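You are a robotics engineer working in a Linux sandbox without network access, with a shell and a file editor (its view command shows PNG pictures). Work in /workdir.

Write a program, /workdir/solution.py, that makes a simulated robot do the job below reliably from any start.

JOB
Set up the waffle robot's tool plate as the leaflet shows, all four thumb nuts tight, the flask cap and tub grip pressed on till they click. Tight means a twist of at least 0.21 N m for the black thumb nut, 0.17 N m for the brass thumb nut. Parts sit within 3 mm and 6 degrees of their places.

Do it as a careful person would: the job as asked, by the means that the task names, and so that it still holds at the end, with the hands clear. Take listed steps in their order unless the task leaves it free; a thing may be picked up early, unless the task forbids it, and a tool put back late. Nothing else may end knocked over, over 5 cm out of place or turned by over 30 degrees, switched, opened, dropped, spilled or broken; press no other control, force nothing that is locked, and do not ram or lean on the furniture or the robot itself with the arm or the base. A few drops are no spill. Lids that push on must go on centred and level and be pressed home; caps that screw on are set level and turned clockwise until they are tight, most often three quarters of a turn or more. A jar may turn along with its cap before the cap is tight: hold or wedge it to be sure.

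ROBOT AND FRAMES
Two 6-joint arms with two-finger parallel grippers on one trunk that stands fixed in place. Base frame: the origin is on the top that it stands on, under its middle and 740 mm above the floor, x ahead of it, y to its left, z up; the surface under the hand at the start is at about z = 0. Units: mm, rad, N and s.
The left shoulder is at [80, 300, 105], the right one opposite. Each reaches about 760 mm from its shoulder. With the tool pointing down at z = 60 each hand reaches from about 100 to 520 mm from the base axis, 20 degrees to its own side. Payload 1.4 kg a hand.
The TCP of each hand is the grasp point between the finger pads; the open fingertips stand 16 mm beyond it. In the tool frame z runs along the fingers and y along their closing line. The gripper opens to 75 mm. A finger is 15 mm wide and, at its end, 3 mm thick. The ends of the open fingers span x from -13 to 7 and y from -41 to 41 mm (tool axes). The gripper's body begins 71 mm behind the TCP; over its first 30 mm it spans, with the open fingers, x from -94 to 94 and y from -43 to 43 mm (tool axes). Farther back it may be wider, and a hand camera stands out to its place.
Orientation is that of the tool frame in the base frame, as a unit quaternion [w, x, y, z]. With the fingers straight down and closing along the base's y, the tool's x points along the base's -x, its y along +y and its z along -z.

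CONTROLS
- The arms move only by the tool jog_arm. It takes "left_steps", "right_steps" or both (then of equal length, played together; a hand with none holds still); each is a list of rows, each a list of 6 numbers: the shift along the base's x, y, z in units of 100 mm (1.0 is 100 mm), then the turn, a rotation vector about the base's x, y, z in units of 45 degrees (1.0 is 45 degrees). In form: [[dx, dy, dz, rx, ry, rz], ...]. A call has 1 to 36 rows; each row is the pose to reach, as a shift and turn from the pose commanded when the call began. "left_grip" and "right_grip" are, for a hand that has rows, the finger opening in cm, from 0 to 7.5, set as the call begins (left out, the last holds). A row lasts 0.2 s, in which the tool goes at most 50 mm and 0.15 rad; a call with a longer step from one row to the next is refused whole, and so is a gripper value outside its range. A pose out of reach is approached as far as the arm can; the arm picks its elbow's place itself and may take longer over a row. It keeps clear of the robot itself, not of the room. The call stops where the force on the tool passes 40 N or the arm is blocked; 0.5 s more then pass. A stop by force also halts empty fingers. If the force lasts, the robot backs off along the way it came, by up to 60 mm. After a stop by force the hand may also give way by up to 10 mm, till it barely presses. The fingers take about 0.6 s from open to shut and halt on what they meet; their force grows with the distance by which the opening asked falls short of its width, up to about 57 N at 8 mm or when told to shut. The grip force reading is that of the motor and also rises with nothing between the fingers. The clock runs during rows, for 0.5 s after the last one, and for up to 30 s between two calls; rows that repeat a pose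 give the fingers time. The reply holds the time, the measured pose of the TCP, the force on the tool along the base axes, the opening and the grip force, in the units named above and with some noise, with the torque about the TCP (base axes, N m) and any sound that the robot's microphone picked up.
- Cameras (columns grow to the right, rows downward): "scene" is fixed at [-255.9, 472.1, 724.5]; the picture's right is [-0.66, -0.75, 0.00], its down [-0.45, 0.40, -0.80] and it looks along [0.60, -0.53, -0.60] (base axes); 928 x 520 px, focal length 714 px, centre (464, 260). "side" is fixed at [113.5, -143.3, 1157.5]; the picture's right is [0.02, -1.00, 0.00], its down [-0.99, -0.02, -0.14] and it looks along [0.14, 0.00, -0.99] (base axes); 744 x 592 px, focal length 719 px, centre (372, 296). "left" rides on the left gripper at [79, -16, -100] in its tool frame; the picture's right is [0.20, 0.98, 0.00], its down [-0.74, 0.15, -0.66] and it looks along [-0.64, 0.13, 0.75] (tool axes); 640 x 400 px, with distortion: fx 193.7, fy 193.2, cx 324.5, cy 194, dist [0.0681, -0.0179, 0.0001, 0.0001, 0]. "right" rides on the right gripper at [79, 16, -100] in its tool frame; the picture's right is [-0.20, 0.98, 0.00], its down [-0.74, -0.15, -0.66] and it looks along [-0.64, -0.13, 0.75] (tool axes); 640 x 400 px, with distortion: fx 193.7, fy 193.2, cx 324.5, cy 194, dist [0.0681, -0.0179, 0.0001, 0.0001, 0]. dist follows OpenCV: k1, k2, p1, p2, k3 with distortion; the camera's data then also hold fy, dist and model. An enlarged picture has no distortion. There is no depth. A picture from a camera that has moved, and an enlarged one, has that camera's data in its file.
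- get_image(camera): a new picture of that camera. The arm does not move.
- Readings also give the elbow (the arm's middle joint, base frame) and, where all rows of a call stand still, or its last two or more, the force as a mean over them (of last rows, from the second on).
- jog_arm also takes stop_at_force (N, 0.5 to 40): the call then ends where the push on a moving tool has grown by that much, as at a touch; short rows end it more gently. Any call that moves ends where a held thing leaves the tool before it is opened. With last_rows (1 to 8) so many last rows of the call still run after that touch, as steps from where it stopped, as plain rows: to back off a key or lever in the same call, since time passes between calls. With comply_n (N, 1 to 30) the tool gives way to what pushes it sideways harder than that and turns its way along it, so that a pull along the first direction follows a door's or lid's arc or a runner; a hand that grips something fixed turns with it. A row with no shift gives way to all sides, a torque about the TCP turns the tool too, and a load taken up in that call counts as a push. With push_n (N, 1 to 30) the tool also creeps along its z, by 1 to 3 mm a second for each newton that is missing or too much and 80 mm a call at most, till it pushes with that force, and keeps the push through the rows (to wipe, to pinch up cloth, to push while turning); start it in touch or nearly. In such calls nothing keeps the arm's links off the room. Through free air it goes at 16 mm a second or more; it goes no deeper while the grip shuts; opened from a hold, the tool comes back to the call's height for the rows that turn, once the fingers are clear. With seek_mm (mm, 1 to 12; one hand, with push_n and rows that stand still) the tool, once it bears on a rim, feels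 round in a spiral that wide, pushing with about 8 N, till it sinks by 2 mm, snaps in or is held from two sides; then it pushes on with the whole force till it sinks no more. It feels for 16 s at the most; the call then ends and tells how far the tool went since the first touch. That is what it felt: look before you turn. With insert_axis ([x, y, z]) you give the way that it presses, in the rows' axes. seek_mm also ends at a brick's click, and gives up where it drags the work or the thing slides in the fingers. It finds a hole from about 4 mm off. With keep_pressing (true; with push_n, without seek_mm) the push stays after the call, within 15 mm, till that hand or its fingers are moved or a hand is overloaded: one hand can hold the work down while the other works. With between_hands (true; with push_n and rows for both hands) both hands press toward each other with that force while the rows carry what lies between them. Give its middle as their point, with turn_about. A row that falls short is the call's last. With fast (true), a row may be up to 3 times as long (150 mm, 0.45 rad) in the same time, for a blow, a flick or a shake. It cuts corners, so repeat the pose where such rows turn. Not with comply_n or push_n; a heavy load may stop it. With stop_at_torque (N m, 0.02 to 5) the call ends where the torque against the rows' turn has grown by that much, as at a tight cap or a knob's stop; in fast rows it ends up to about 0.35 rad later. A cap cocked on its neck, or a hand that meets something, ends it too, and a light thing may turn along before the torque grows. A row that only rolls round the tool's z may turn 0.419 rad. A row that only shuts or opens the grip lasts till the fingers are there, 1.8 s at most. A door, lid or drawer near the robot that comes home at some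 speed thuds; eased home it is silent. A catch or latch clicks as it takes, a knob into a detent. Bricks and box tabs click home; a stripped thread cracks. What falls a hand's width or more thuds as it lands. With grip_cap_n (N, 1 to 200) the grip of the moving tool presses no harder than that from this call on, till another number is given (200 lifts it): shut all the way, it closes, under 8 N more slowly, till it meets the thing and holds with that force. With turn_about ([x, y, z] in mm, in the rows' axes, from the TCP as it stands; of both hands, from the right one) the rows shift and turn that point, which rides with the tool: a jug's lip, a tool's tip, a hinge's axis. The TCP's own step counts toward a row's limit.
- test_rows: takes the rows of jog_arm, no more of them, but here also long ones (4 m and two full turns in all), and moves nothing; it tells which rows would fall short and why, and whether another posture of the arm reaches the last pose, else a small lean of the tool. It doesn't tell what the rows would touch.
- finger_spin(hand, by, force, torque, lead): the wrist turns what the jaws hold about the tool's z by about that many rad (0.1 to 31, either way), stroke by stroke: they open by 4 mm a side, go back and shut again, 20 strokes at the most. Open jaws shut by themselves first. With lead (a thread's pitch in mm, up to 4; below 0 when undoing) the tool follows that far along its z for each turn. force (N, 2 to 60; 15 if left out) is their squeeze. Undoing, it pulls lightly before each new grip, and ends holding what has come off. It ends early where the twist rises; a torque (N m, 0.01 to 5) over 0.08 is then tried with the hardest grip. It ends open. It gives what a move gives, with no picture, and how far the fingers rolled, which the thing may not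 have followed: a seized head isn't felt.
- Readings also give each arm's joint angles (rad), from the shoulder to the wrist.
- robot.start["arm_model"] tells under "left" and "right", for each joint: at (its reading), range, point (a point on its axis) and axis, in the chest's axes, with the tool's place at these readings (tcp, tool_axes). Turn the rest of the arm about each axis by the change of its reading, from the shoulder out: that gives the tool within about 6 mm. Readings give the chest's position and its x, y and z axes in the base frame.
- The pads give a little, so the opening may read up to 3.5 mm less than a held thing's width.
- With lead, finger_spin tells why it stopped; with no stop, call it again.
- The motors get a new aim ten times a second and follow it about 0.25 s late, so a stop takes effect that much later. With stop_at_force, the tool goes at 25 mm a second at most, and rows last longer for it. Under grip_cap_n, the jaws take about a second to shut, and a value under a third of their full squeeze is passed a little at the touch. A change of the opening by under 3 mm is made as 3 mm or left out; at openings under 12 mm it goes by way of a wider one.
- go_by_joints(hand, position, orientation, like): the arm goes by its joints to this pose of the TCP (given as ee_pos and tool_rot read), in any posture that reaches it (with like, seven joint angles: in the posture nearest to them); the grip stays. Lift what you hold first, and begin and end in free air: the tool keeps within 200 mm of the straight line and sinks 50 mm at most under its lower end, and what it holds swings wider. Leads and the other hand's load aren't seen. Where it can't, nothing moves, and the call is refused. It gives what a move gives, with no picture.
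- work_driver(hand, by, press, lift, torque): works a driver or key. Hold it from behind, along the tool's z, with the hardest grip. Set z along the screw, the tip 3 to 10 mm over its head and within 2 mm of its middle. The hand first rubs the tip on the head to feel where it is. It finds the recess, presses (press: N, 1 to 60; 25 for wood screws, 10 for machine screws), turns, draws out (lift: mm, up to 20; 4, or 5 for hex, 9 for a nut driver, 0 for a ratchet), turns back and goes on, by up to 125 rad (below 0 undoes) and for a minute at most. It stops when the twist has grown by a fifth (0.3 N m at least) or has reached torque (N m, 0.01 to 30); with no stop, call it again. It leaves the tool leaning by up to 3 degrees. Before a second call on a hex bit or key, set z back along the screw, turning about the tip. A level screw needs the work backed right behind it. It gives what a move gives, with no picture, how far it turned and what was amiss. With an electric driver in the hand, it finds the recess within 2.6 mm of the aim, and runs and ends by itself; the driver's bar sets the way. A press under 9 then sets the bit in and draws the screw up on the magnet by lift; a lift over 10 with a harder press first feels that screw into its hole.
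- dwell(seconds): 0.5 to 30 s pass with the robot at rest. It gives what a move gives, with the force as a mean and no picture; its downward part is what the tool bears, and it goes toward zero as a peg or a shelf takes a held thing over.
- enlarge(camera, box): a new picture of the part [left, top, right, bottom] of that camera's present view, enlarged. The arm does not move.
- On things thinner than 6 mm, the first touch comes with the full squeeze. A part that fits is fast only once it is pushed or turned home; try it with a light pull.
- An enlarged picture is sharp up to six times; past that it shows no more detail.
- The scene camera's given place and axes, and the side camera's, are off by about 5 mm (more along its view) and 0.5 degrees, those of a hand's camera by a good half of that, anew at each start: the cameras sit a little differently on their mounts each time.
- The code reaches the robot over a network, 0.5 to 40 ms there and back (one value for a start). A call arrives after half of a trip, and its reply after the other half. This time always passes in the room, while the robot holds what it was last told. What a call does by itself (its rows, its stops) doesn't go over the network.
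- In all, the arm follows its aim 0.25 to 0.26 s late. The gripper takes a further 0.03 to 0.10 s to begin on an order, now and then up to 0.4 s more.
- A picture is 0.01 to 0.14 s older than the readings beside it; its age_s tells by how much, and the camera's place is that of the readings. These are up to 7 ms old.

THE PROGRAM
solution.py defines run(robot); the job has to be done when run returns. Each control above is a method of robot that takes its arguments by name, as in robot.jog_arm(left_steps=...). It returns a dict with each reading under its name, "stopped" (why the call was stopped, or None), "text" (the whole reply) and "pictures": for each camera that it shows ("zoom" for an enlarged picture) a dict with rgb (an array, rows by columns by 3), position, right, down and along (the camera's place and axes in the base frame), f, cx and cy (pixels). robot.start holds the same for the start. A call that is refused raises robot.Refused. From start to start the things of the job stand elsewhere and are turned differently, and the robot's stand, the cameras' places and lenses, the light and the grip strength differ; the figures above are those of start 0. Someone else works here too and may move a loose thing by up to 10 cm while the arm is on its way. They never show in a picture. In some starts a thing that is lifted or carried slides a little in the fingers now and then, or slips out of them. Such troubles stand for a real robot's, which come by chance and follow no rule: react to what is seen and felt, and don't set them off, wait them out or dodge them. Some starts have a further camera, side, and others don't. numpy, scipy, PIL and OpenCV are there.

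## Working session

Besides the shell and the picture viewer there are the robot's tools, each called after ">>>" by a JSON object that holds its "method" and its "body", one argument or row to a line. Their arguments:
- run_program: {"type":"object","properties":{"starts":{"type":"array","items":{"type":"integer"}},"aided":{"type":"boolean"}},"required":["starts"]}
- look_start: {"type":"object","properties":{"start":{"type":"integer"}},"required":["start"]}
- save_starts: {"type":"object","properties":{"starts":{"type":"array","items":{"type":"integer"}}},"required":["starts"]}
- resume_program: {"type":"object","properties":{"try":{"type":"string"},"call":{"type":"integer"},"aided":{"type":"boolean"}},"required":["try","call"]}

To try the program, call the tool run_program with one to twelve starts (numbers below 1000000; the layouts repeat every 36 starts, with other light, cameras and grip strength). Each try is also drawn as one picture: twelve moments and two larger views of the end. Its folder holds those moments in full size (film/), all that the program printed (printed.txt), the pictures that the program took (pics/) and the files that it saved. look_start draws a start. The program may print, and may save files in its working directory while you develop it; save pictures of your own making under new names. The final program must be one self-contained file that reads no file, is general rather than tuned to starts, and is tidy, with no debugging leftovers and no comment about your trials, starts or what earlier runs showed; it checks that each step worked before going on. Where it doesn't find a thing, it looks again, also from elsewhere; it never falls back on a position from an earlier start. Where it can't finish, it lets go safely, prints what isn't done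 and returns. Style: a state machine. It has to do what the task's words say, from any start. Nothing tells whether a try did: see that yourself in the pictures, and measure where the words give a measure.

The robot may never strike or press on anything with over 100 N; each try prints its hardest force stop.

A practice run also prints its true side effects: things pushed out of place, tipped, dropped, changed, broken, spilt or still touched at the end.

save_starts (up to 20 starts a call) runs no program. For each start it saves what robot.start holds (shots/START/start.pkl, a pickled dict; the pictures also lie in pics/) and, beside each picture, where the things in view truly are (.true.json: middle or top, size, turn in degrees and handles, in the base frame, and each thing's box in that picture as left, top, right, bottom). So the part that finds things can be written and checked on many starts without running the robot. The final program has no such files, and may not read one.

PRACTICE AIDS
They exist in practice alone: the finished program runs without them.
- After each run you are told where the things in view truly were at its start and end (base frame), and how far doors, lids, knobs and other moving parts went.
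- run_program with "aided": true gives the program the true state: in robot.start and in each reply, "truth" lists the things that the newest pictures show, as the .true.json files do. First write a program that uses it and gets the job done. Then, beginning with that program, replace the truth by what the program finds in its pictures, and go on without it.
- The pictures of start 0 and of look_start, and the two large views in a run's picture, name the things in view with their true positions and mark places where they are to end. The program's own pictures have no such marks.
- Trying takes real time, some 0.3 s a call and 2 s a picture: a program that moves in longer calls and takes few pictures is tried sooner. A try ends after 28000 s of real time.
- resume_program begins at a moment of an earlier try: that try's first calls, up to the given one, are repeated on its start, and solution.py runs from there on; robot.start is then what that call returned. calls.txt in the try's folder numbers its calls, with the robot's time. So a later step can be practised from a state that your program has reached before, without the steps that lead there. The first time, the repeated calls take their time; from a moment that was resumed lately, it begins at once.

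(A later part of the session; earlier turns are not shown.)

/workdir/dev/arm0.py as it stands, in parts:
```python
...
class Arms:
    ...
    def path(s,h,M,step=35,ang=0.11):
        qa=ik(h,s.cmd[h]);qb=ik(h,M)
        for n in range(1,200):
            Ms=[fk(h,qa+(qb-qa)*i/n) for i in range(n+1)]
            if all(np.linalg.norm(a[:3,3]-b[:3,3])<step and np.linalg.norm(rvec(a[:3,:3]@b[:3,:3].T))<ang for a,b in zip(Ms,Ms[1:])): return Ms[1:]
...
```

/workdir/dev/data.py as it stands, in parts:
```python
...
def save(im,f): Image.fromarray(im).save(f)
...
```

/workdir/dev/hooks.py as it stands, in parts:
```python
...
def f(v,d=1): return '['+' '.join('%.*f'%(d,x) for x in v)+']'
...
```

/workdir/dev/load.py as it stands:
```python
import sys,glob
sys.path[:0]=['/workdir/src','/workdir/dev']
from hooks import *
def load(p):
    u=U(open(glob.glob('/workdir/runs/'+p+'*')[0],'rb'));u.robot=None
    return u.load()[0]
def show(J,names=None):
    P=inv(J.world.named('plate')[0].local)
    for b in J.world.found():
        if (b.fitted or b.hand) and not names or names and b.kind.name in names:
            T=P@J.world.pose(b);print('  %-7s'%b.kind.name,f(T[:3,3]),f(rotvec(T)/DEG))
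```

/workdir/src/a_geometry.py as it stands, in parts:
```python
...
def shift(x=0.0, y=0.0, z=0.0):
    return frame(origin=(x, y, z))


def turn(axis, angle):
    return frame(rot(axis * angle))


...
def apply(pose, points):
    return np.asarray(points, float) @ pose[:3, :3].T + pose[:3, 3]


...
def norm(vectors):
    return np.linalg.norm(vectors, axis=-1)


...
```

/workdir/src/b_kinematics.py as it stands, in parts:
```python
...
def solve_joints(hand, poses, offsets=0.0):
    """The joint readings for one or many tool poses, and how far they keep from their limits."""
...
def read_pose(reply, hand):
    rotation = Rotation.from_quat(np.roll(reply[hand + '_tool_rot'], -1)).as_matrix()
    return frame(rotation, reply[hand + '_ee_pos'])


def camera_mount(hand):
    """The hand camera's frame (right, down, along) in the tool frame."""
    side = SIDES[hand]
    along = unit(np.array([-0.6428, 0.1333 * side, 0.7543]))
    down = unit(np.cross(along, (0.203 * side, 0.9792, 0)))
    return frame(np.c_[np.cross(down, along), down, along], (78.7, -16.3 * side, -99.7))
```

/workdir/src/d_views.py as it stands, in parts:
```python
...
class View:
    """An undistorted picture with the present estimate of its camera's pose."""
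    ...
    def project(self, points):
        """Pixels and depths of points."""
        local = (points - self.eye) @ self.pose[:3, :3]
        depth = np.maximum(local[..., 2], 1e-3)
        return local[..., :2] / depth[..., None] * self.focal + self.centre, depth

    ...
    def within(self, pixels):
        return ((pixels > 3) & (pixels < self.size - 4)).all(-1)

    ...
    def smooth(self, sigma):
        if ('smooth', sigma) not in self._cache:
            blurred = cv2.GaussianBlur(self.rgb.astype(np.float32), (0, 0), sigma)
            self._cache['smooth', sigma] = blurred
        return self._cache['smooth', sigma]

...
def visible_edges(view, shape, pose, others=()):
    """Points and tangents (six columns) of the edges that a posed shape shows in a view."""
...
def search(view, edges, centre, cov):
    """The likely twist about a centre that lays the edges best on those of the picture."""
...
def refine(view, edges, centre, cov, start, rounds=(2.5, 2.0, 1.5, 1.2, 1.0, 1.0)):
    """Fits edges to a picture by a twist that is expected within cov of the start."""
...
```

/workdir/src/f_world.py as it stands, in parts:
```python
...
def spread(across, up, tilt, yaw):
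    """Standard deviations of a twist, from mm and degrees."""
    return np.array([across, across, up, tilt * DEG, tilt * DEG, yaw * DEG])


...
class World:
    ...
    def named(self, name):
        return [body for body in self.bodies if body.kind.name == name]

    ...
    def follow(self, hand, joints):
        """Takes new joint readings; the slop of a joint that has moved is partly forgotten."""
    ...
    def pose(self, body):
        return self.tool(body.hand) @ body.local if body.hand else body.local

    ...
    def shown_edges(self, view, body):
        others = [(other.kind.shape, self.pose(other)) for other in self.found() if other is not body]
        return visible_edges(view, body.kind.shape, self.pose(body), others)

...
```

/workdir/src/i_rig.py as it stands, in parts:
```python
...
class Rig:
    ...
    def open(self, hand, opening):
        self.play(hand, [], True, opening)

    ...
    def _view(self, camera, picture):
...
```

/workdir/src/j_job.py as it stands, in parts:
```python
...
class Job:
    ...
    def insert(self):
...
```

View /workdir/tmp/o.png

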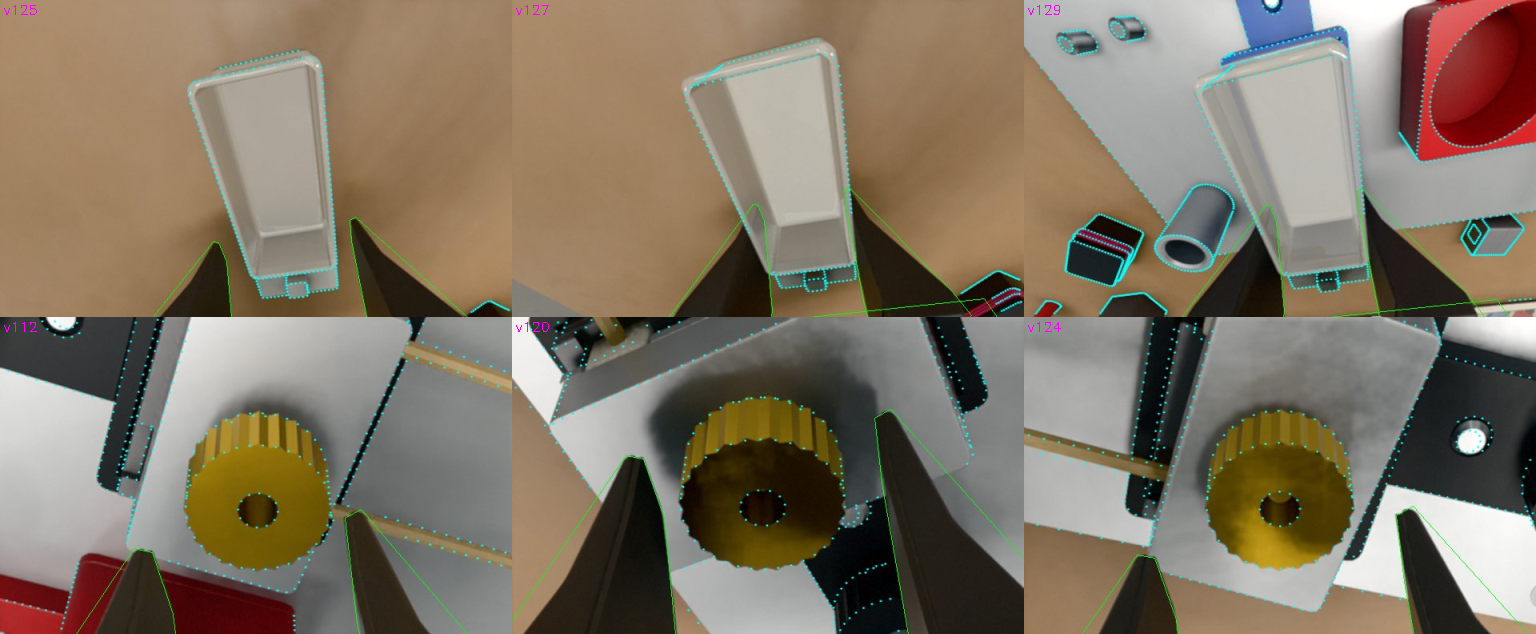

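```bash
cd /workdir; cat src/d_views.py; ls runs/023_start6/pics | tail -5; ls runs/023_start6/pics | wc -l; cat runs/023_start6/pics/$(ls runs/023_start6/pics | grep json | tail -1); cat dev/data.py | sed -n 1,44p; tail -3 runs/023_start6/calls.txt | cut -c1-200
```

```text
from c_shapes import *

# ------------------------------------------------------------------------------------- views


def picture_pose(picture):
    axes = np.array([picture['right'], picture['down'], picture['along']], float).T
    left, _, right = np.linalg.svd(axes)
    return frame(left @ right, picture['position'])


def lens_matrix(picture):
    return np.array([[picture['f'], 0, picture['cx'] - 0.5],
                     [0, picture.get('fy', picture['f']), picture['cy'] - 0.5], [0, 0, 1]])


def stitch(whole, tiles):
    """One undistorted picture from enlarged tiles, with the exposure of the whole picture."""
    focal = float(np.median([tile['f'] for tile in tiles]))
    starts = [-np.array([tile['cx'], tile['cy']]) / tile['f'] for tile in tiles]
    ends = [start + np.array(tile['rgb'].shape[1::-1]) / tile['f']
            for start, tile in zip(starts, tiles)]
    low, high = np.min(starts, 0), np.max(ends, 0)
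    result = dict(whole, f=focal, fy=focal, cx=-low[0] * focal, cy=-low[1] * focal)
    size = tuple(int(extent) for extent in (high - low) * focal)

    def warped(picture):
        lens = np.array(picture.get('dist', np.zeros(5)))
        u, v = cv2.initUndistortRectifyMap(lens_matrix(picture), lens, None, lens_matrix(result),
                                           size, cv2.CV_32F)
        height, width = picture['rgb'].shape[:2]
        rgb = cv2.remap(picture['rgb'], u, v, cv2.INTER_CUBIC, borderMode=cv2.BORDER_REPLICATE)
        return rgb.astype(np.float32), np.minimum(np.minimum(u, width - 1 - u),
                                                  np.minimum(v, height - 1 - v))

    backdrop, depth = warped(whole)
    total, weights = backdrop * 1e-3, np.full(depth.shape, 1e-3, np.float32)
    for tile in tiles:
        rgb, inside = warped(tile)
        shared = ((inside > 0) & (depth > 0) & (rgb[..., 0] < 240))[::4, ::4]
        gain = (backdrop[::4, ::4][shared].sum(0) + 1) / (rgb[::4, ::4][shared].sum(0) + 1)
        weight = np.clip(inside, 0, 30) ** 2
        total += rgb * gain * weight[..., None]
        weights += weight
    result['rgb'] = np.clip(total / weights[..., None], 0, 255).astype(np.uint8)
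    result['blank'] = (weights < 0.5) & (depth < 0)
    return result


class View:
    """An undistorted picture with the present estimate of its camera's pose."""

    def __init__(self, camera, picture):
        self.camera = camera
        self.given = picture_pose(picture)
        self.pose = self.given
        self.focal, self.centre = picture['f'], lens_matrix(picture)[:2, 2]
        self.rgb = picture['rgb']
        self.size = np.array(self.rgb.shape[1::-1])
        self.blocked = picture.get('blank', np.zeros(self.rgb.shape[:2])).astype(np.uint8)
        self.screens = []  # (shape, pose in the camera's frame) of the camera's own hand
        self._cache = {}

    @property
    def eye(self):
        return self.pose[:3, 3]

    def project(self, points):
        """Pixels and depths of points."""
        local = (points - self.eye) @ self.pose[:3, :3]
        depth = np.maximum(local[..., 2], 1e-3)
        return local[..., :2] / depth[..., None] * self.focal + self.centre, depth

    def scale_at(self, point):
        """Pixels for each mm at a point."""
        return self.focal / max(self.project(point)[1], 30.0)

    def lookup(self, image, pixels):
        """The image's values at the pixels; it may be a reduced copy of the picture."""
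        ratio = image.shape[1] / self.size[0]
        u = np.clip((pixels[..., 0] + 0.5) * ratio, 0, image.shape[1] - 1).astype(np.int32)
        v = np.clip((pixels[..., 1] + 0.5) * ratio, 0, image.shape[0] - 1).astype(np.int32)
        return image[v, u]

    def within(self, pixels):
        return ((pixels > 3) & (pixels < self.size - 4)).all(-1)

    def shows(self, points):
        """Which points lie in the picture, clear of the robot's arms."""
        pixels, depth = self.project(points)
        return self.within(pixels) & (depth > 20) & (self.lookup(self.blocked, pixels) == 0)

    def fill(self, image, corners, value=1):
        """Paints the outline of a convex solid."""
        pixels, depth = self.project(corners)
        pixels = np.clip(pixels[depth > 10], -3e4, 3e4)
        if len(pixels) > 2:
            cv2.fillConvexPoly(image, cv2.convexHull(pixels.round().astype(np.int32)), value)

    def smooth(self, sigma):
        if ('smooth', sigma) not in self._cache:
            blurred = cv2.GaussianBlur(self.rgb.astype(np.float32), (0, 0), sigma)
            self._cache['smooth', sigma] = blurred
        return self._cache['smooth', sigma]

    def edge_field(self, blur):
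        """Edges as vectors at twice their normal's angle, spread over about so many pixels."""
        level = int(np.clip(round(2 * np.log2(max(blur, 1.0))), 0, 11))
        if ('field', level) not in self._cache:
            sigma = 2 ** (level / 2)
            step = max(1, int(sigma / 2))
            image = self._thin_edges()
            if step > 1:
                image = cv2.resize(image, None, fx=1 / step, fy=1 / step,
                                   interpolation=cv2.INTER_AREA)
            image = cv2.GaussianBlur(image, (0, 0), sigma / step) * (2.5 * sigma)
            image /= np.maximum(1, np.hypot(image[..., :1], image[..., 1:]))
            image[[0, -1]], image[:, [0, -1]] = 0, 0
            self._cache['field', level] = np.ascontiguousarray(image).view(np.complex64)[..., 0]
        return self._cache['field', level]

    def _thin_edges(self):
        if 'thin' not in self._cache:
            image = self.smooth(1.2)
            floor = cv2.transform(image, np.full((1, 3), 0.05 / 3))[..., None] + 4
            gx, gy = (cv2.Sobel(image, -1, *order) * 0.225 / floor for order in ((1, 0), (0, 1)))
            thin = cv2.Canny((gx * 200).astype(np.int16), (gy * 200).astype(np.int16), 50, 90,
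                             L2gradient=True)
            where = np.nonzero((thin > 0) & (self.blocked == 0))
            gx, gy = gx[where], gy[where]
            xx, xy, yy = (gx * gx).sum(1), (gx * gy).sum(1), (gy * gy).sum(1)
            self._cache['thin'] = np.zeros((*thin.shape, 2), np.float32)
            self._cache['thin'][where] = np.c_[xx - yy, 2 * xy] / (xx + yy + 0.6)[:, None]
        return self._cache['thin']

    def nearest_edges(self, pixels, normals, reach):
        """How far along each normal the likeliest edge lies (pixels), and its strength (0 to 1)."""
        sigma, step = (0.7, 0.5) if reach < 5 else (1.2, 1.0) if reach < 12 else (2.0, 2.0)
        count = int(np.ceil(reach / step)) + 2
        offsets = np.arange(-count, count + 1) * step
        line = pixels[:, None] + normals[:, None] * offsets[:, None]
        profile = 0
        for aside in (-1.5, 0, 1.5):
            spots = (line + aside * sigma * normals[:, None, ::-1] * (1, -1)).astype(np.float32)
            profile = profile + cv2.remap(self.smooth(sigma), spots, None, cv2.INTER_LINEAR,
                                          borderMode=cv2.BORDER_REPLICATE) / 3
        slope = norm(profile[:, 2:] - profile[:, :-2]) * (sigma + 0.6) / (2 * step)
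        before, here, after, offsets = slope[:, :-2], slope[:, 1:-1], slope[:, 2:], offsets[2:-2]
        contrast = (here / (profile[:, 2:-2].mean(2) * 0.05 + 4)) ** 2
        strength = np.where((here >= before) & (here > after), contrast / (contrast + 1), 0)
        merit = strength * (here / (here.max(1, keepdims=True) + 1e-6)) ** 0.3
        best = np.arange(len(pixels)), (merit * np.exp(-1.4 * (offsets / reach) ** 2)).argmax(1)
        bend = np.minimum(before[best] - 2 * here[best] + after[best], -1e-6)
        fraction = np.clip(0.5 * (before[best] - after[best]) / bend, -0.5, 0.5)
        return offsets[best[1]] + step * fraction, strength[best]


def visible_edges(view, shape, pose, others=()):
    """Points and tangents (six columns) of the edges that a posed shape shows in a view."""
    points, tangents = shape.edges(apply(inv(pose), view.eye))
    edges = np.c_[apply(pose, points), tangents @ pose[:3, :3].T]
    sight = unit(edges[:, :3] - view.eye)
    edges = edges[view.shows(edges[:, :3]) & (abs((sight * edges[:, 3:]).sum(1)) < 0.96)]
    screens = [(other, view.pose @ place, 1.0) for other, place in view.screens]
    for other, place, grow in screens + [(*each, 0.3) for each in others]:
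        if len(edges):
            back = inv(place)
            edges = edges[~other.hides(apply(back, edges[:, :3]), apply(back, view.eye), grow)]
    return edges


def moved(edges, motion):
    return np.c_[apply(motion, edges[:, :3]), edges[:, 3:] @ motion[:3, :3].T]


def about(point, twist):
    """The motion of a twist about a point."""
    return nudged(shift(*point), twist) @ shift(*-point)


def edge_normals(view, edges):
    """The edges' pixels, their normals in the picture, and the pixels that a mm moves them."""
    pixels, depth = view.project(edges[:, :3])
    normals = unit(view.project(edges[:, :3] + 0.1 * edges[:, 3:])[0] - pixels)[:, ::-1] * (-1, 1)
    axes = view.pose[:3, :3]
    off_axis = ((pixels - view.centre) * normals).sum(1)[:, None]
    return pixels, normals, (normals @ axes[:, :2].T * view.focal - off_axis * axes[:, 2]) / depth[:, None]


def doubled(normals):
    """Multiplying an edge field by these and taking the real part tells how well it agrees."""
    return ((normals[..., 0] - 1j * normals[..., 1]) ** 2).astype(np.complex64)


def edge_spread(view, edges, centre, cov):
    """The standard deviation (pixels) that an uncertain twist gives the edges' places."""
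    gains = edge_normals(view, edges)[2]
    rows = np.c_[gains, np.cross(edges[:, :3] - centre, gains)]
    return float(np.sqrt(np.percentile(((rows @ cov) * rows).sum(1), 90)))


def search(view, edges, centre, cov):
    """The likely twist about a centre that lays the edges best on those of the picture."""
    spread = edge_spread(view, edges, centre, cov)
    finest = max(1.5, 0.6 * view.scale_at(centre))
    if spread < finest:
        return np.zeros(6)
    random = np.random.default_rng(0)
    edges = edges[random.permutation(len(edges))[:260]]
    agreement = doubled(edge_normals(view, edges)[1])
    values, vectors = np.linalg.eigh(cov)
    root = vectors * np.sqrt(np.maximum(values, 0))
    seeds, width, count = np.zeros((1, 6)), 1.2, 3000 if spread > 5 * finest else 800
    while True:
        blur = max(finest, spread * width / 4.5)
        draws = np.r_[seeds, np.repeat(seeds, count // len(seeds), 0)]
        draws[len(seeds):] += width * random.standard_normal((len(draws) - len(seeds), 6))
        twists = draws @ root.T
        turns = Rotation.from_rotvec(twists[:, 3:]).as_matrix()
        points = (edges[:, :3] - centre) @ turns.transpose(0, 2, 1) + centre + twists[:, None, :3]
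        scores = (view.lookup(view.edge_field(blur), view.project(points)[0]) * agreement).real
        order = np.argsort(0.002 * (draws ** 2).sum(1) - scores.mean(1))
        if spread * width < 1.5 * finest:
            return twists[order[0]]
        seeds, width, count = draws[order[:12]], width / 2.2, 720


@dataclass
class Fit:
    """Where a picture puts some edges."""
    motion: np.ndarray  # takes them from where they were expected to where they are seen
    information: np.ndarray  # of a further twist about the moved centre
    pull: np.ndarray  # the information times the further twist that the picture alone asks for
    support: float  # the share of the edges that the picture shows


def refine(view, edges, centre, cov, start, rounds=(2.5, 2.0, 1.5, 1.2, 1.0, 1.0)):
    """Fits edges to a picture by a twist that is expected within cov of the start."""
    scale = view.scale_at(centre)
    twist, unit_reach = np.zeros(6), max(2.0, 0.8 * scale)
    for widen in rounds:
        motion = about(centre + start[:3], twist) @ about(centre, start)
        now = moved(edges, motion)
        pixels, normals, gains = edge_normals(view, now)
        offsets, strengths = view.nearest_edges(pixels, normals, unit_reach * widen)
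        closeness = 1 / (1 + (offsets / (0.35 * unit_reach * widen)) ** 2)
        weights = strengths * closeness / (3 * (0.4 ** 2 + (0.12 * scale) ** 2))
        rows = np.c_[gains, np.cross(now[:, :3] - apply(motion, centre), gains)]
        information, pull = rows.T @ (rows * weights[:, None]), rows.T @ (weights * offsets)
        twist = np.linalg.solve(np.eye(6) + cov @ information, cov @ (pull + information @ twist))
    near = np.exp(-(offsets / (0.6 * unit_reach)) ** 4)
    return Fit(motion, information, pull, float(np.mean(np.minimum(1, 1.6 * strengths) * near)))


def ball_points(centre, radius):
    return centre + radius * unit(grid(*[(-1, 0, 1)] * 3))


def block_robot(view, links):
    """Marks where the arms (their links' frames, by hand) and the camera pole hide the table."""
    rods = [((0, 0, 0), (0, 0, 60), 60), ((0, 0, 60), (-300, 0, 800), 35)]
    for hand, frames in links.items():
        yaw, upper, elbow, pitch, swing, roll, tool = frames[:, :3, 3]
        rods += [(yaw * (1, 1, 0), yaw, 48), (upper, elbow, 55)]
        if hand != view.camera:
            knee = apply(frames[2], (20, 0, 60))
            rods += [(elbow, knee, 60), (knee, pitch, 45), (pitch, swing, 50),
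                     (swing, apply(frames[4], (90, 0, 0)), 40),
                     (roll, apply(frames[6], (-44, 0, -75)), 50),
                     (apply(frames[6], (-30, -45, -60)), apply(frames[6], (-30, 45, -60)), 50),
                     (apply(frames[6], (0, -25, -10)), apply(frames[6], (0, 25, -10)), 30),
                     (apply(frames[6], (0, 0, -115)), apply(frames[6], (88, 0, -111)), 32)]
    for start, end, radius in rods:
        stops = np.linspace(start, end, 5)
        for pair in zip(stops, stops[1:]):
            view.fill(view.blocked, np.vstack([ball_points(stop, radius) for stop in pair]))
641_zoom.png
645_zoom.json
645_zoom.png
648_zoom.json
648_zoom.png
424
{"position": [257.5, 30.6, 77.3], "right": [0.1369, 0.9575, 0.2538], "down": [-0.2405, -0.2165, 0.9462], "along": [0.9609, -0.1906, 0.2006], "f": 697.7, "cx": 325.2, "cy": 295.5, "age_s": 0.142}import sys,glob,json,pickle,os,time
sys.path.insert(0,'/workdir/src')
from f_world import *
from PIL import Image
np.set_printoptions(precision=2,suppress=True,linewidth=200)
NAMES={'fork dock':('dock',27.5),'flask holder':('holder',27.5),'tub cradle':('cradle',27.5),'fork body':('body',0),'fork skewer':('skewer',-44),'fork clamp':('clamp',0),'small flask':('flask',0),'small batter tub':('tub',0),'corded pull block':('pull',0),'oil brush':('brush',0),'black thumb nut':('nut',0),'brass thumb nut':('brass',0),'flask cap':('cap',0)}
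def truth(st):
    out={}
    for f in glob.glob(f'/workdir/shots/{st%36}/pics/*.true.json'):
        for t in json.load(open(f))['things']:
            if t['name'] not in NAMES: continue
            n,dy=NAMES[t['name']];out[n,tuple(t['centre'])]=shift(*t['centre'][:2],0)@turn(Z,t['yaw']*DEG)@shift(y=dy)
    return [(k[0],M) for k,M in out.items()]
def load(st):
    f=f'/workdir/tmp/sv_{st}.pkl'
    if not os.path.exists(f):
        L=pickle.load(open(glob.glob(f'/workdir/runs/00[78]_start{st}/log.pkl')[0],'rb'))
        pickle.dump([dict(cam=e['cam'],pic=stitch(e['base'],e['tiles']),read=e['read']) for e in L],open(f,'wb'))
    return pickle.load(open(f,'rb'))
def mkview(w,e):
    v=View(e['cam'],e['pic'])
    for h in SIDES: w.follow(h,solve_joints(h,v.given@inv(camera_mount(h)) if h==e['cam'] else read_pose(e['read'],h))[0])
    if v.camera in SIDES:
        v.joints=w.joints[v.camera]
        if w.fingers[v.camera].misses==0 and not getattr(w,'cal'+v.camera,0): setattr(w,'cal'+v.camera,w.observe_fingers(v))
        w.fingers[v.camera].misses=0;back=inv(w.mount(v.camera))
        v.screens=[(PALM,back)]+[(FINGERS[s],back@shift(y=s*37.5)) for s in (1,-1)]
    w.aim(v);block_robot(v,{h:w.links(h) for h in SIDES});return v
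def newworld(L): return World([e['cam'] for e in L if e['cam'] not in SIDES],{h:np.zeros(6) for h in SIDES})
def draw(w,v,sc=1,extra=()):
    im=(255*(v.rgb/255.)**.8).astype(np.uint8);im[v.blocked>0]=im[v.blocked>0]*(.7,.7,1)
    im=cv2.resize(im,None,fx=sc,fy=sc,interpolation=cv2.INTER_CUBIC)
    def dots(P,c):
        u,z=v.project(P)
        for p in u[(z>10)&v.within(u)]: cv2.circle(im,tuple(int(round(x*16)) for x in (p+.5)*sc-.5),12,c,-1,cv2.LINE_AA,4)
    for b in w.found(): dots(w.shown_edges(v,b)[:,:3],(0,255,255) if not b.misses else (255,0,255))
    for sh,M in v.screens:
        for s in sh.solids:
            u,z=v.project(apply(v.pose@M,s));u=u[z>10]
            if len(u)>2: cv2.polylines(im,[cv2.convexHull((np.clip(u,-1e4,1e4)*sc).astype(np.int32))],True,(0,255,0),1)
    for P in extra: dots(P,(255,0,0))
    return im
def save(im,f): Image.fromarray(im).save(f)
STARTS=list(range(14))
596 847.7 s jog_arm
597 847.8 s enlarge
598 849.1 s jog_arm
```

```bash
cd /workdir; cat >> dev/load.py <<'EOF'
from data import draw
def pics(run):
    out=[]
    for j in sorted(glob.glob('/workdir/runs/%s/pics/*_zoom.json'%run)):
        d=json.load(open(j));d['file']=j[:-4]+'png';out.append(d)
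    return out
def last_view(J,run,hand=None):
    hand=hand or J.hand;p=(read_pose(J.rig.reply,hand)@camera_mount(hand))[:3,3]
    d=min(pics(run),key=lambda d:norm(np.array(d['position'])-p))
    d['rgb']=np.array(Image.open(d['file']).convert('RGB'))
    return J.rig._view(hand,d),d['file']
def overlay(v,items,sc=2,gamma=0.7,rad=10):
    im=(255*(v.rgb/255.)**gamma).astype(np.uint8)
    im=cv2.resize(im,None,fx=sc,fy=sc,interpolation=cv2.INTER_CUBIC)
    for P,c in items:
        u,z=v.project(P)
        for p in u[(z>10)&v.within(u)]: cv2.circle(im,tuple(int(round(x*16)) for x in (p+.5)*sc-.5),rad,c,-1,cv2.LINE_AA,4)
    return im
def onplane(v,T,px,axis,value):
    "back-project pixel to the plane local[axis]=value"
    e=apply(inv(T),v.eye);d=T[:3,:3].T@v.pose[:3,:3]@np.r_[(np.array(px)-v.centre)/v.focal,1]
    return e+d*(value-e[axis])/d[axis]
EOF
python3 - <<'EOF'
import sys;sys.path.insert(0,'dev')
from load import *
ims=[]
for run,c in [('023_start6','s0485'),('023_start6','s0466'),('023_start5','s0466')]:
    J=load(run+'/'+c);v,fn=last_view(J,run);print(fn)
    b=J.world.named('tub')[0]
    im=overlay(v,[(J.world.shown_edges(v,b)[:,:3],(255,0,0))],2.5,1.0)
    u=v.project(apply(J.world.pose(b),np.vstack(b.kind.shape.solids)))[0]*2.5
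    lo=np.maximum(u.min(0)-40,0).astype(int);hi=(u.max(0)+40).astype(int)
    ims.append(im[lo[1]:hi[1],lo[0]:hi[0]]);print(lo,ims[-1].shape)
H=max(i.shape[0] for i in ims)
Image.fromarray(np.hstack([np.pad(i,((0,H-i.shape[0]),(0,0),(0,0))) for i in ims])).save('tmp/o.png')
EOF
```

```text
/workdir/runs/023_start6/pics/533_zoom.png
[523  85] (880, 577, 3)
/workdir/runs/023_start6/pics/513_zoom.png
[501  89] (860, 607, 3)
/workdir/runs/023_start5/pics/514_zoom.png
[495  81] (869, 619, 3)
```

View /workdir/tmp/o.png

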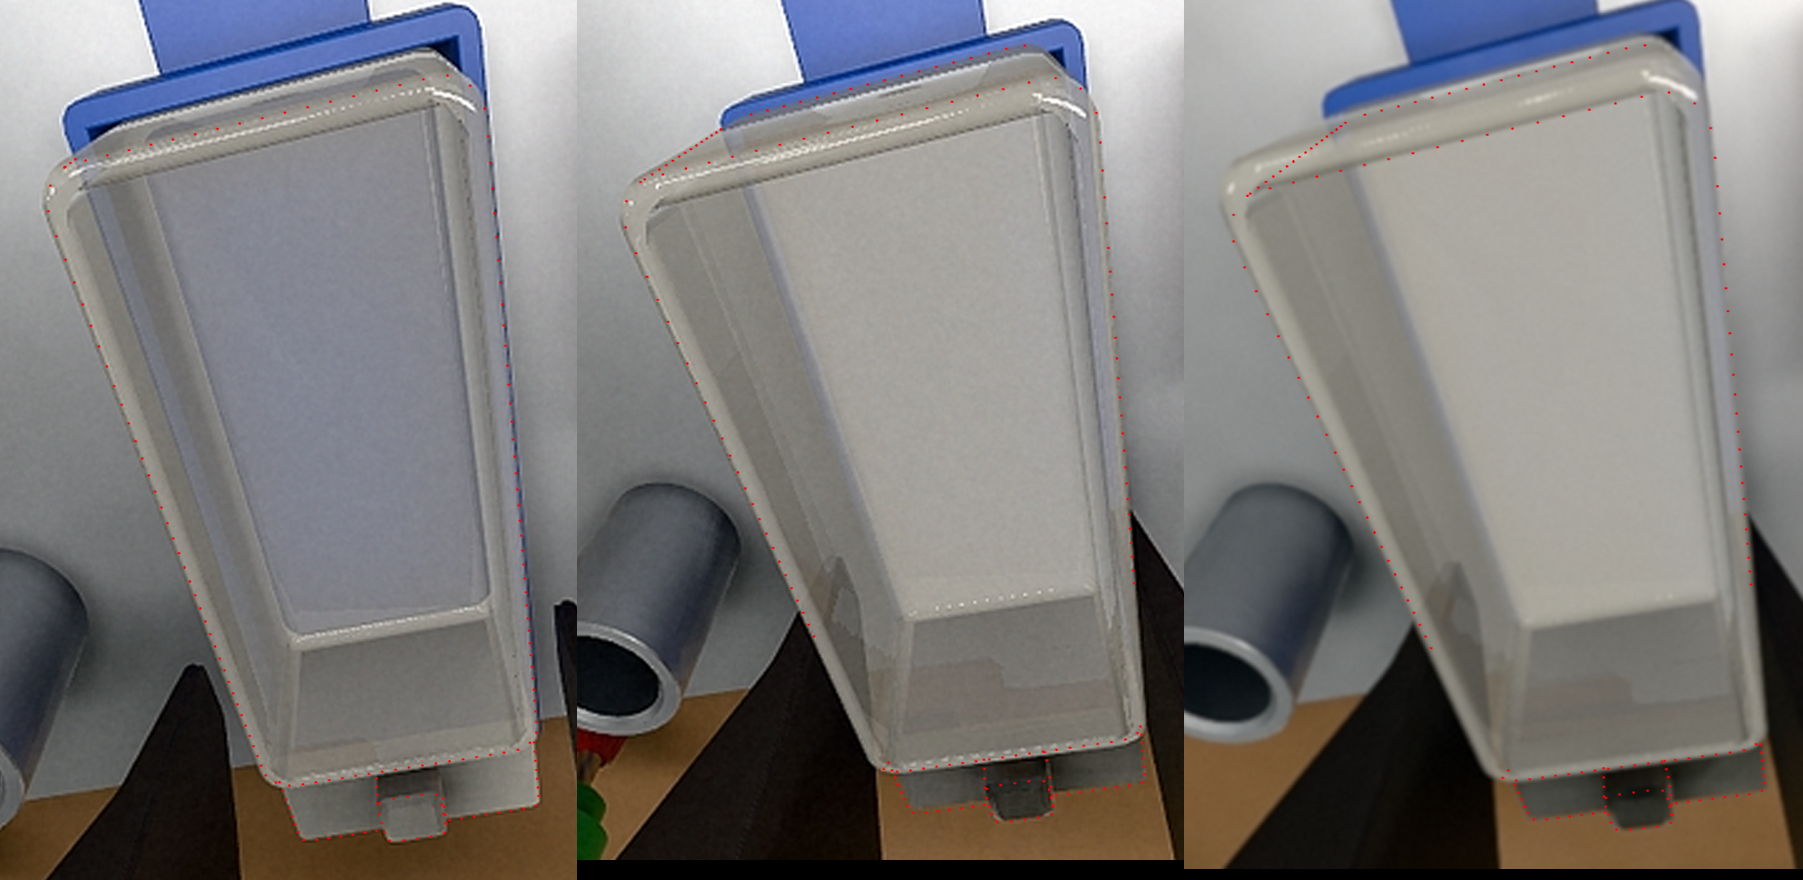

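```bash
cd /workdir; python3 - <<'EOF'
import sys;sys.path.insert(0,'dev')
from load import *
J=load('023_start6/s0485');v,fn=last_view(J,'023_start6');b=J.world.named('tub')[0];T=b.local
print(apply(inv(T),v.eye))
def P(x,y,ax,val): return f(onplane(v,T,((x+523+.5)/2.5-.5,(y+85+.5)/2.5-.5),ax,val))
for n,x,y,ax,val in [('L out',137,450,2,42),('L in',154,450,2,42),('R out',511,450,2,42),('R in',497,450,2,42),('near out',250,119,2,42),('near in',250,142,2,42),('far out',400,767,2,42),('far in',400,755,2,42),
  ('floor far',400,620,2,2.5),('floor far2',400,631,2,2.5),('floor L',220,400,2,2.5),('floor L2',205,400,2,2.5),('floor R',465,400,2,2.5),('block far',470,812,2,36),('block R',538,790,2,36),('block L',293,810,2,36),('tab far',415,839,2,45)]:
    print(n,P(x,y,ax,val))
# straightened side by side crops
im=overlay(v,[],5,1.0)
Image.fromarray(np.hstack([im[170:770,1050:1500],im[170:770,1600:2100],im[1300:1900,1500:2200]])).save('tmp/o.png')
EOF
```

```text
[-12.1  -72.3  156.76]
L out [25.6 -28.9 42.0]
L in [23.3 -28.4 42.0]
R out [-24.7 -18.7 42.0]
R in [-22.8 -19.0 42.0]
near out [0.1 -61.5 42.0]
near in [0.7 -59.5 42.0]
far out [0.4 38.1 42.0]
far in [-0.1 35.1 42.0]
floor far [-2.6 32.9 2.5]
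floor far2 [-2.1 35.7 2.5]
floor L [20.9 -19.7 2.5]
floor L2 [23.5 -20.2 2.5]
floor R [-21.7 -11.1 2.5]
block far [-10.9 59.6 36.0]
block R [-25.1 56.2 36.0]
block L [24.3 51.2 36.0]
tab far [0.4 55.1 45.0]
```

View /workdir/tmp/o.png

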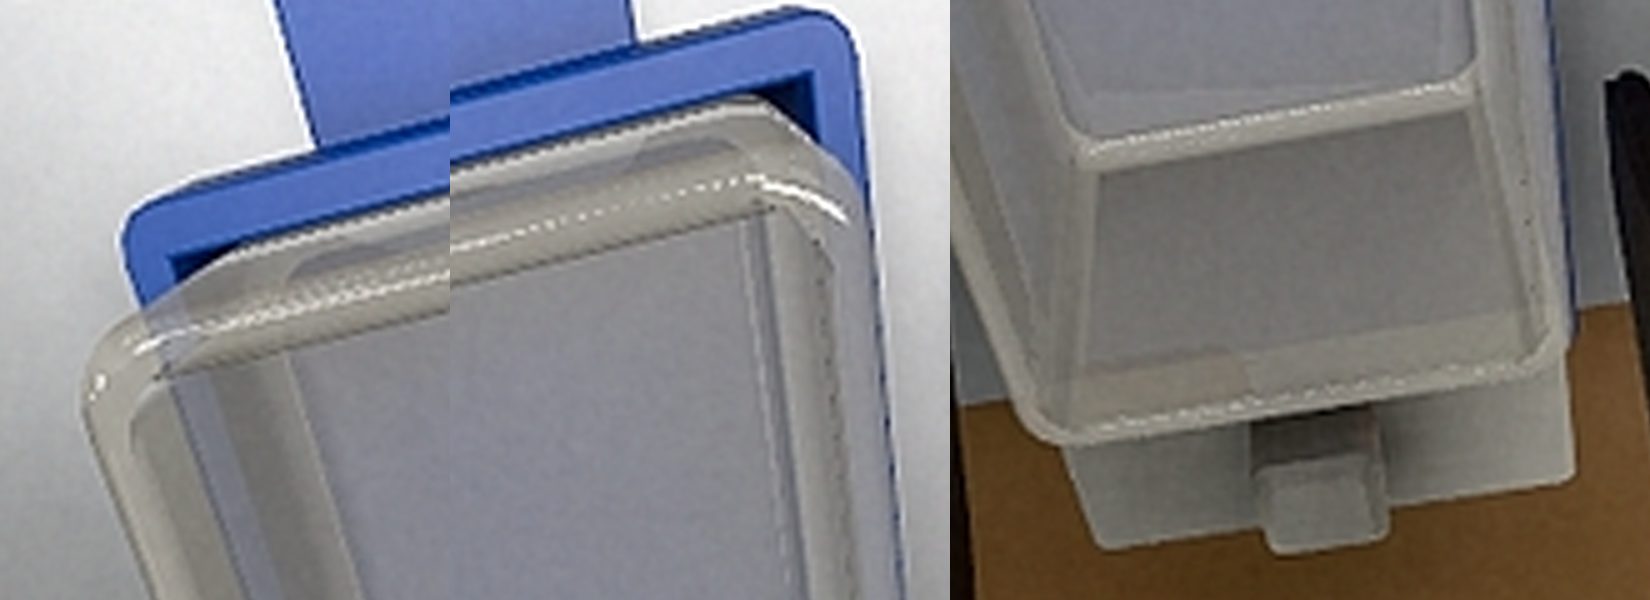

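```bash
cd /workdir; python3 - <<'EOF'
import sys;sys.path.insert(0,'dev')
from load import *
run='023_start6'
L=pics(run)
print([(os.path.basename(d['file'])[:3],[round(x) for x in d['position']]) for d in L[-52:-30]])
J=load(run+'/s0509');J2=load(run+'/s0526')
ims=[]
def go(J,d,flip=False):
    d['rgb']=np.array(Image.open(d['file']).convert('RGB'));v=View('right',d)
    v.joints=solve_joints('right',v.given@inv(camera_mount('right')))[0];J.world.follow('right',v.joints);J.world.aim(v)
    b=J.world.named('grip')[0];T=b.local
    if flip: T=T@shift(z=13.5)@turn(Y,np.pi)@shift(z=-13.5)
    cov=np.diag(spread(3,3,1,3)**2)
    for k in range(2):
        e=visible_edges(v,b.kind.shape,T);m=apply(T,b.kind.shape.middle)
        fit=refine(v,e,m,cov,search(v,e,m,cov));T=fit.motion@T;cov/=9
    print(fit.support,f(apply(inv(T),v.eye)))
    ims.append(overlay(v,[(visible_edges(v,b.kind.shape,T)[:,:3],(255,0,0))],1.4,0.5))
    return v,T
D={os.path.basename(d['file'])[:3]:d for d in L}
keys=[k for k in D if int(k)>=558 and int(k)<=584];print(keys)
out=[go(J,D[keys[i]],True) for i in (0,1)]+[go(J2,D[keys[i]]) for i in (5,6)]
Image.fromarray(np.vstack([np.hstack([i[:560,:890] for i in ims[:2]]),np.hstack([i[:560,:890] for i in ims[2:]])])).save('tmp/o.png')
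pickle.dump(out,open('tmp/gripv.pkl','wb'))
EOF
```

```text
[('478', [321, 93, 177]), ('481', [320, 94, 178]), ('485', [318, 94, 176]), ('488', [319, 95, 177]), ('500', [267, 100, 202]), ('504', [210, -253, 166]), ('506', [213, -252, 141]), ('511', [213, -252, 140]), ('513', [265, 22, 174]), ('516', [266, 22, 165]), ('519', [268, 19, 166]), ('523', [266, 22, 156]), ('526', [266, 22, 157]), ('529', [266, 22, 155]), ('533', [266, 20, 179]), ('536', [270, -455, 230]), ('538', [269, -455, 197]), ('545', [270, -454, 194]), ('547', [282, 148, 252]), ('549', [283, 148, 244]), ('558', [282, 149, 236]), ('561', [495, -148, 52])]
['558', '561', '563', '568', '570', '575', '578', '580']Traceback (most recent call last):
  File "<stdin>", line 22, in <module>
  File "<stdin>", line 16, in go
  File "/workdir/src/d_views.py", line 204, in search
    spread = edge_spread(view, edges, centre, cov)
  File "/workdir/src/d_views.py", line 199, in edge_spread
    return float(np.sqrt(np.percentile(((rows @ cov) * rows).sum(1), 90)))
                         ~~~~~~~~~~~~~^^^^^^^^^^^^^^^^^^^^^^^^^^^^^^^^^^
    return _quantile_unchecked(
        a, q, axis, out, overwrite_input, method, keepdims, weights)
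    return _ureduce(a,
                    func=_quantile_ureduce_func,
    ...<5 lines>...
                    overwrite_input=overwrite_input,
                    method=method)
    r = func(a, **kwargs)
    result = _quantile(arr,
                       quantiles=q,
    ...<2 lines>...
                       out=out,
                       weights=wgt)
    slices_having_nans = np.isnan(arr[-1, ...])
                                  ~~~^^^^^^^^^
IndexError: index -1 is out of bounds for axis 0 with size 0
```

View /workdir/tmp/o.png

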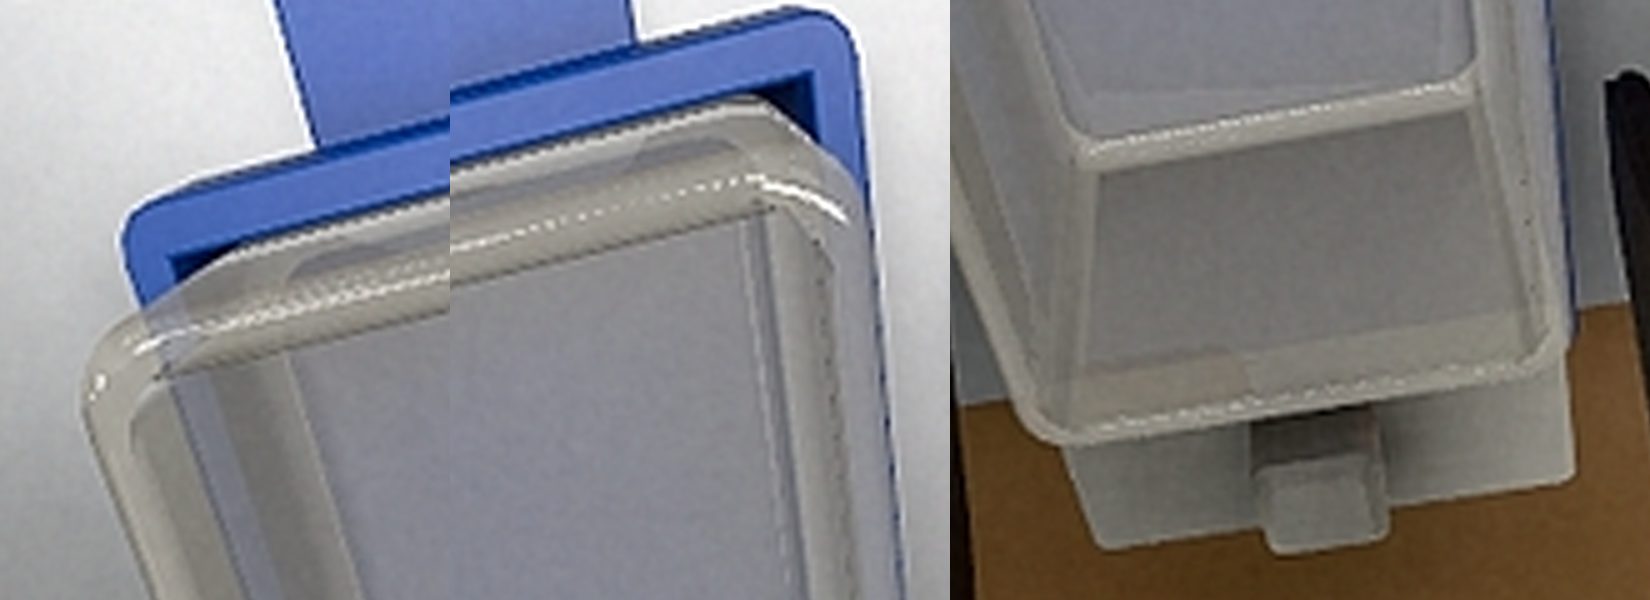

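```bash
cd /workdir; cat > tmp/g.py <<'EOF'
import sys;sys.path.insert(0,'dev')
from load import *
run='023_start6'
L=pics(run)
D={os.path.basename(d['file'])[:3]:d for d in L}
keys=[k for k in D if int(k)>=561][:9];print([(k,[round(x) for x in D[k]['position']]) for k in keys])
J=load(run+'/s0509');J2=load(run+'/s0526')
ims=[]
def go(J,d,flip=False):
    d['rgb']=np.array(Image.open(d['file']).convert('RGB'));v=View('right',d)
    v.joints=solve_joints('right',v.given@inv(camera_mount('right')))[0];J.world.follow('right',v.joints);J.world.aim(v)
    b=J.world.named('grip')[0];T=b.local
    if flip: T=T@shift(z=13.5)@turn(Y,np.pi)@shift(z=-13.5)
    cov=np.diag(spread(3,3,1,3)**2)
    for k in range(2):
        e=visible_edges(v,b.kind.shape,T);m=apply(T,b.kind.shape.middle)
        fit=refine(v,e,m,cov,search(v,e,m,cov));T=fit.motion@T;cov/=9
    print(fit.support,f(apply(inv(T),v.eye)))
    ims.append(overlay(v,[(visible_edges(v,b.kind.shape,T)[:,:3],(255,0,0))],1.3,0.5))
    return v,T
out=[go(J,D[keys[i]],True) for i in (0,1)]+[go(J2,D[keys[i]]) for i in (5,6)]
H=min(i.shape[0] for i in ims);W=min(i.shape[1] for i in ims)
Image.fromarray(np.vstack([np.hstack([i[:H,:W] for i in ims[:2]]),np.hstack([i[:H,:W] for i in ims[2:]])])).save('tmp/o.png');print(H,W)
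pickle.dump(out,open('tmp/gripv.pkl','wb'))
EOF
python3 tmp/g.py
```

```text
[('561', [495, -148, 52]), ('563', [495, -146, 37]), ('568', [496, -146, 32]), ('570', [220, -339, 29]), ('575', [223, -337, 45]), ('578', [296, -246, 180]), ('580', [296, -244, 163]), ('586', [298, -242, 163]), ('588', [244, 28, 84])]
0.8802269093233248 [-127.8 32.0 -24.3]
0.8574677460753372 [-128.6 10.0 -24.4]
0.9961220105800335 [23.3 163.3 -0.4]
0.9936361050678632 [14.3 146.6 0.3]
516 832
```

View /workdir/tmp/o.png

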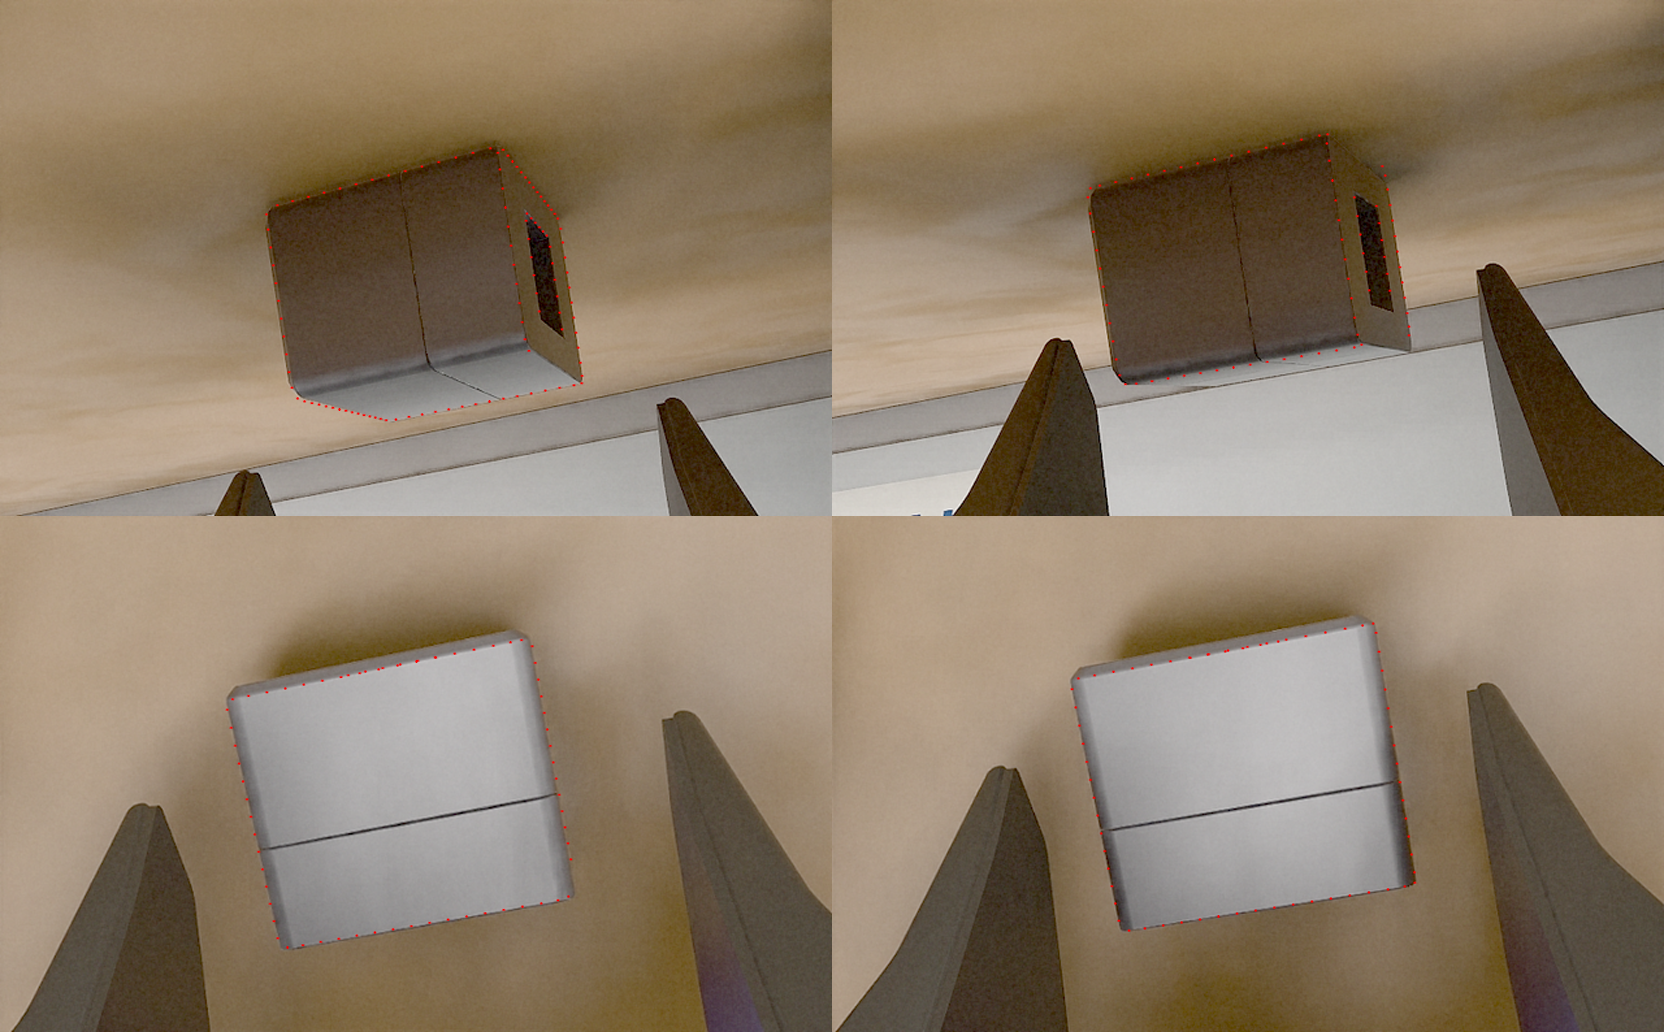

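```bash
cd /workdir; python3 - <<'EOF'
import sys;sys.path.insert(0,'dev')
from load import *
out=pickle.load(open('tmp/gripv.pkl','rb'))
def prof(v,T,P0,P1):
    P=apply(T,np.linspace(P0,P1,141));u=v.project(P)[0].astype(np.float32)
    return cv2.remap(v.smooth(0.7),u[None],None,cv2.INTER_LINEAR)[0].mean(1)
zs=np.linspace(-4,31,141)
for i,(v,T) in enumerate(out):
    p=np.mean([prof(v,T,(-16,y,-4),(-16,y,31)) if i<2 else prof(v,T,(y,11,-4),(y,11,31)) for y in np.linspace(-7,7,15)],0)
    g=np.gradient(p);pk=[k for k in range(1,140) if abs(g[k])>1.0 and abs(g[k])>=abs(g[k-1]) and abs(g[k])>abs(g[k+1])]
    print(i,[(zs[k],round(g[k],1)) for k in pk])
    if i>=2:
        p=np.mean([prof(v,T,(-19,9.5,z),(19,9.5,z)) for z in np.linspace(3,13,15)],0);xs=np.linspace(-19,19,141)
        g=np.gradient(p);print([(round(xs[k],1),round(g[k],1)) for k in range(1,140) if abs(g[k])>2 and abs(g[k])>=abs(g[k-1]) and abs(g[k])>abs(g[k+1])])
v,T=out[0]
for px in [(527,218),(548,238),(563,338),(541,318)]: print(f(onplane(v,T,(np.array(px)+.5)/1.3-.5,2,0)))
EOF
```

```text
0 [(np.float64(-2.0), np.float32(6.4)), (np.float64(-0.25), np.float32(-1.5)), (np.float64(0.25), np.float32(1.7)), (np.float64(10.75), np.float32(-2.6)), (np.float64(11.25), np.float32(2.3)), (np.float64(27.25), np.float32(17.0))]
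1 [(np.float64(-2.0), np.float32(7.5)), (np.float64(-0.25), np.float32(-2.3)), (np.float64(10.75), np.float32(-2.0)), (np.float64(11.25), np.float32(1.9)), (np.float64(27.5), np.float32(27.9))]
2 [(np.float64(-3.0), np.float32(-2.3)), (np.float64(-1.25), np.float32(15.8)), (np.float64(0.0), np.float32(32.4)), (np.float64(15.75), np.float32(-31.6)), (np.float64(21.75), np.float32(-1.2)), (np.float64(26.25), np.float32(-1.0)), (np.float64(27.0), np.float32(-23.0))]
[(np.float64(-16.0), np.float32(-8.3)), (np.float64(-14.7), np.float32(11.3)), (np.float64(14.9), np.float32(-11.2)), (np.float64(16.0), np.float32(-12.5)), (np.float64(16.8), np.float32(4.0))]
3 [(np.float64(-3.75), np.float32(-2.7)), (np.float64(-1.0), np.float32(15.9)), (np.float64(0.0), np.float32(35.0)), (np.float64(15.75), np.float32(-42.4)), (np.float64(16.25), np.float32(41.8)), (np.float64(21.25), np.float32(-1.2)), (np.float64(23.5), np.float32(-1.5)), (np.float64(25.0), np.float32(-1.1)), (np.float64(27.0), np.float32(-26.5))]
[(np.float64(-16.0), np.float32(-15.4)), (np.float64(-14.7), np.float32(14.1)), (np.float64(14.1), np.float32(-13.2)), (np.float64(15.2), np.float32(-16.0)), (np.float64(16.0), np.float32(8.2))]
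[-5.3 -5.6 0.0]
[6.0 -6.1 0.0]
[6.3 6.3 0.0]
[-5.6 5.8 0.0]
```

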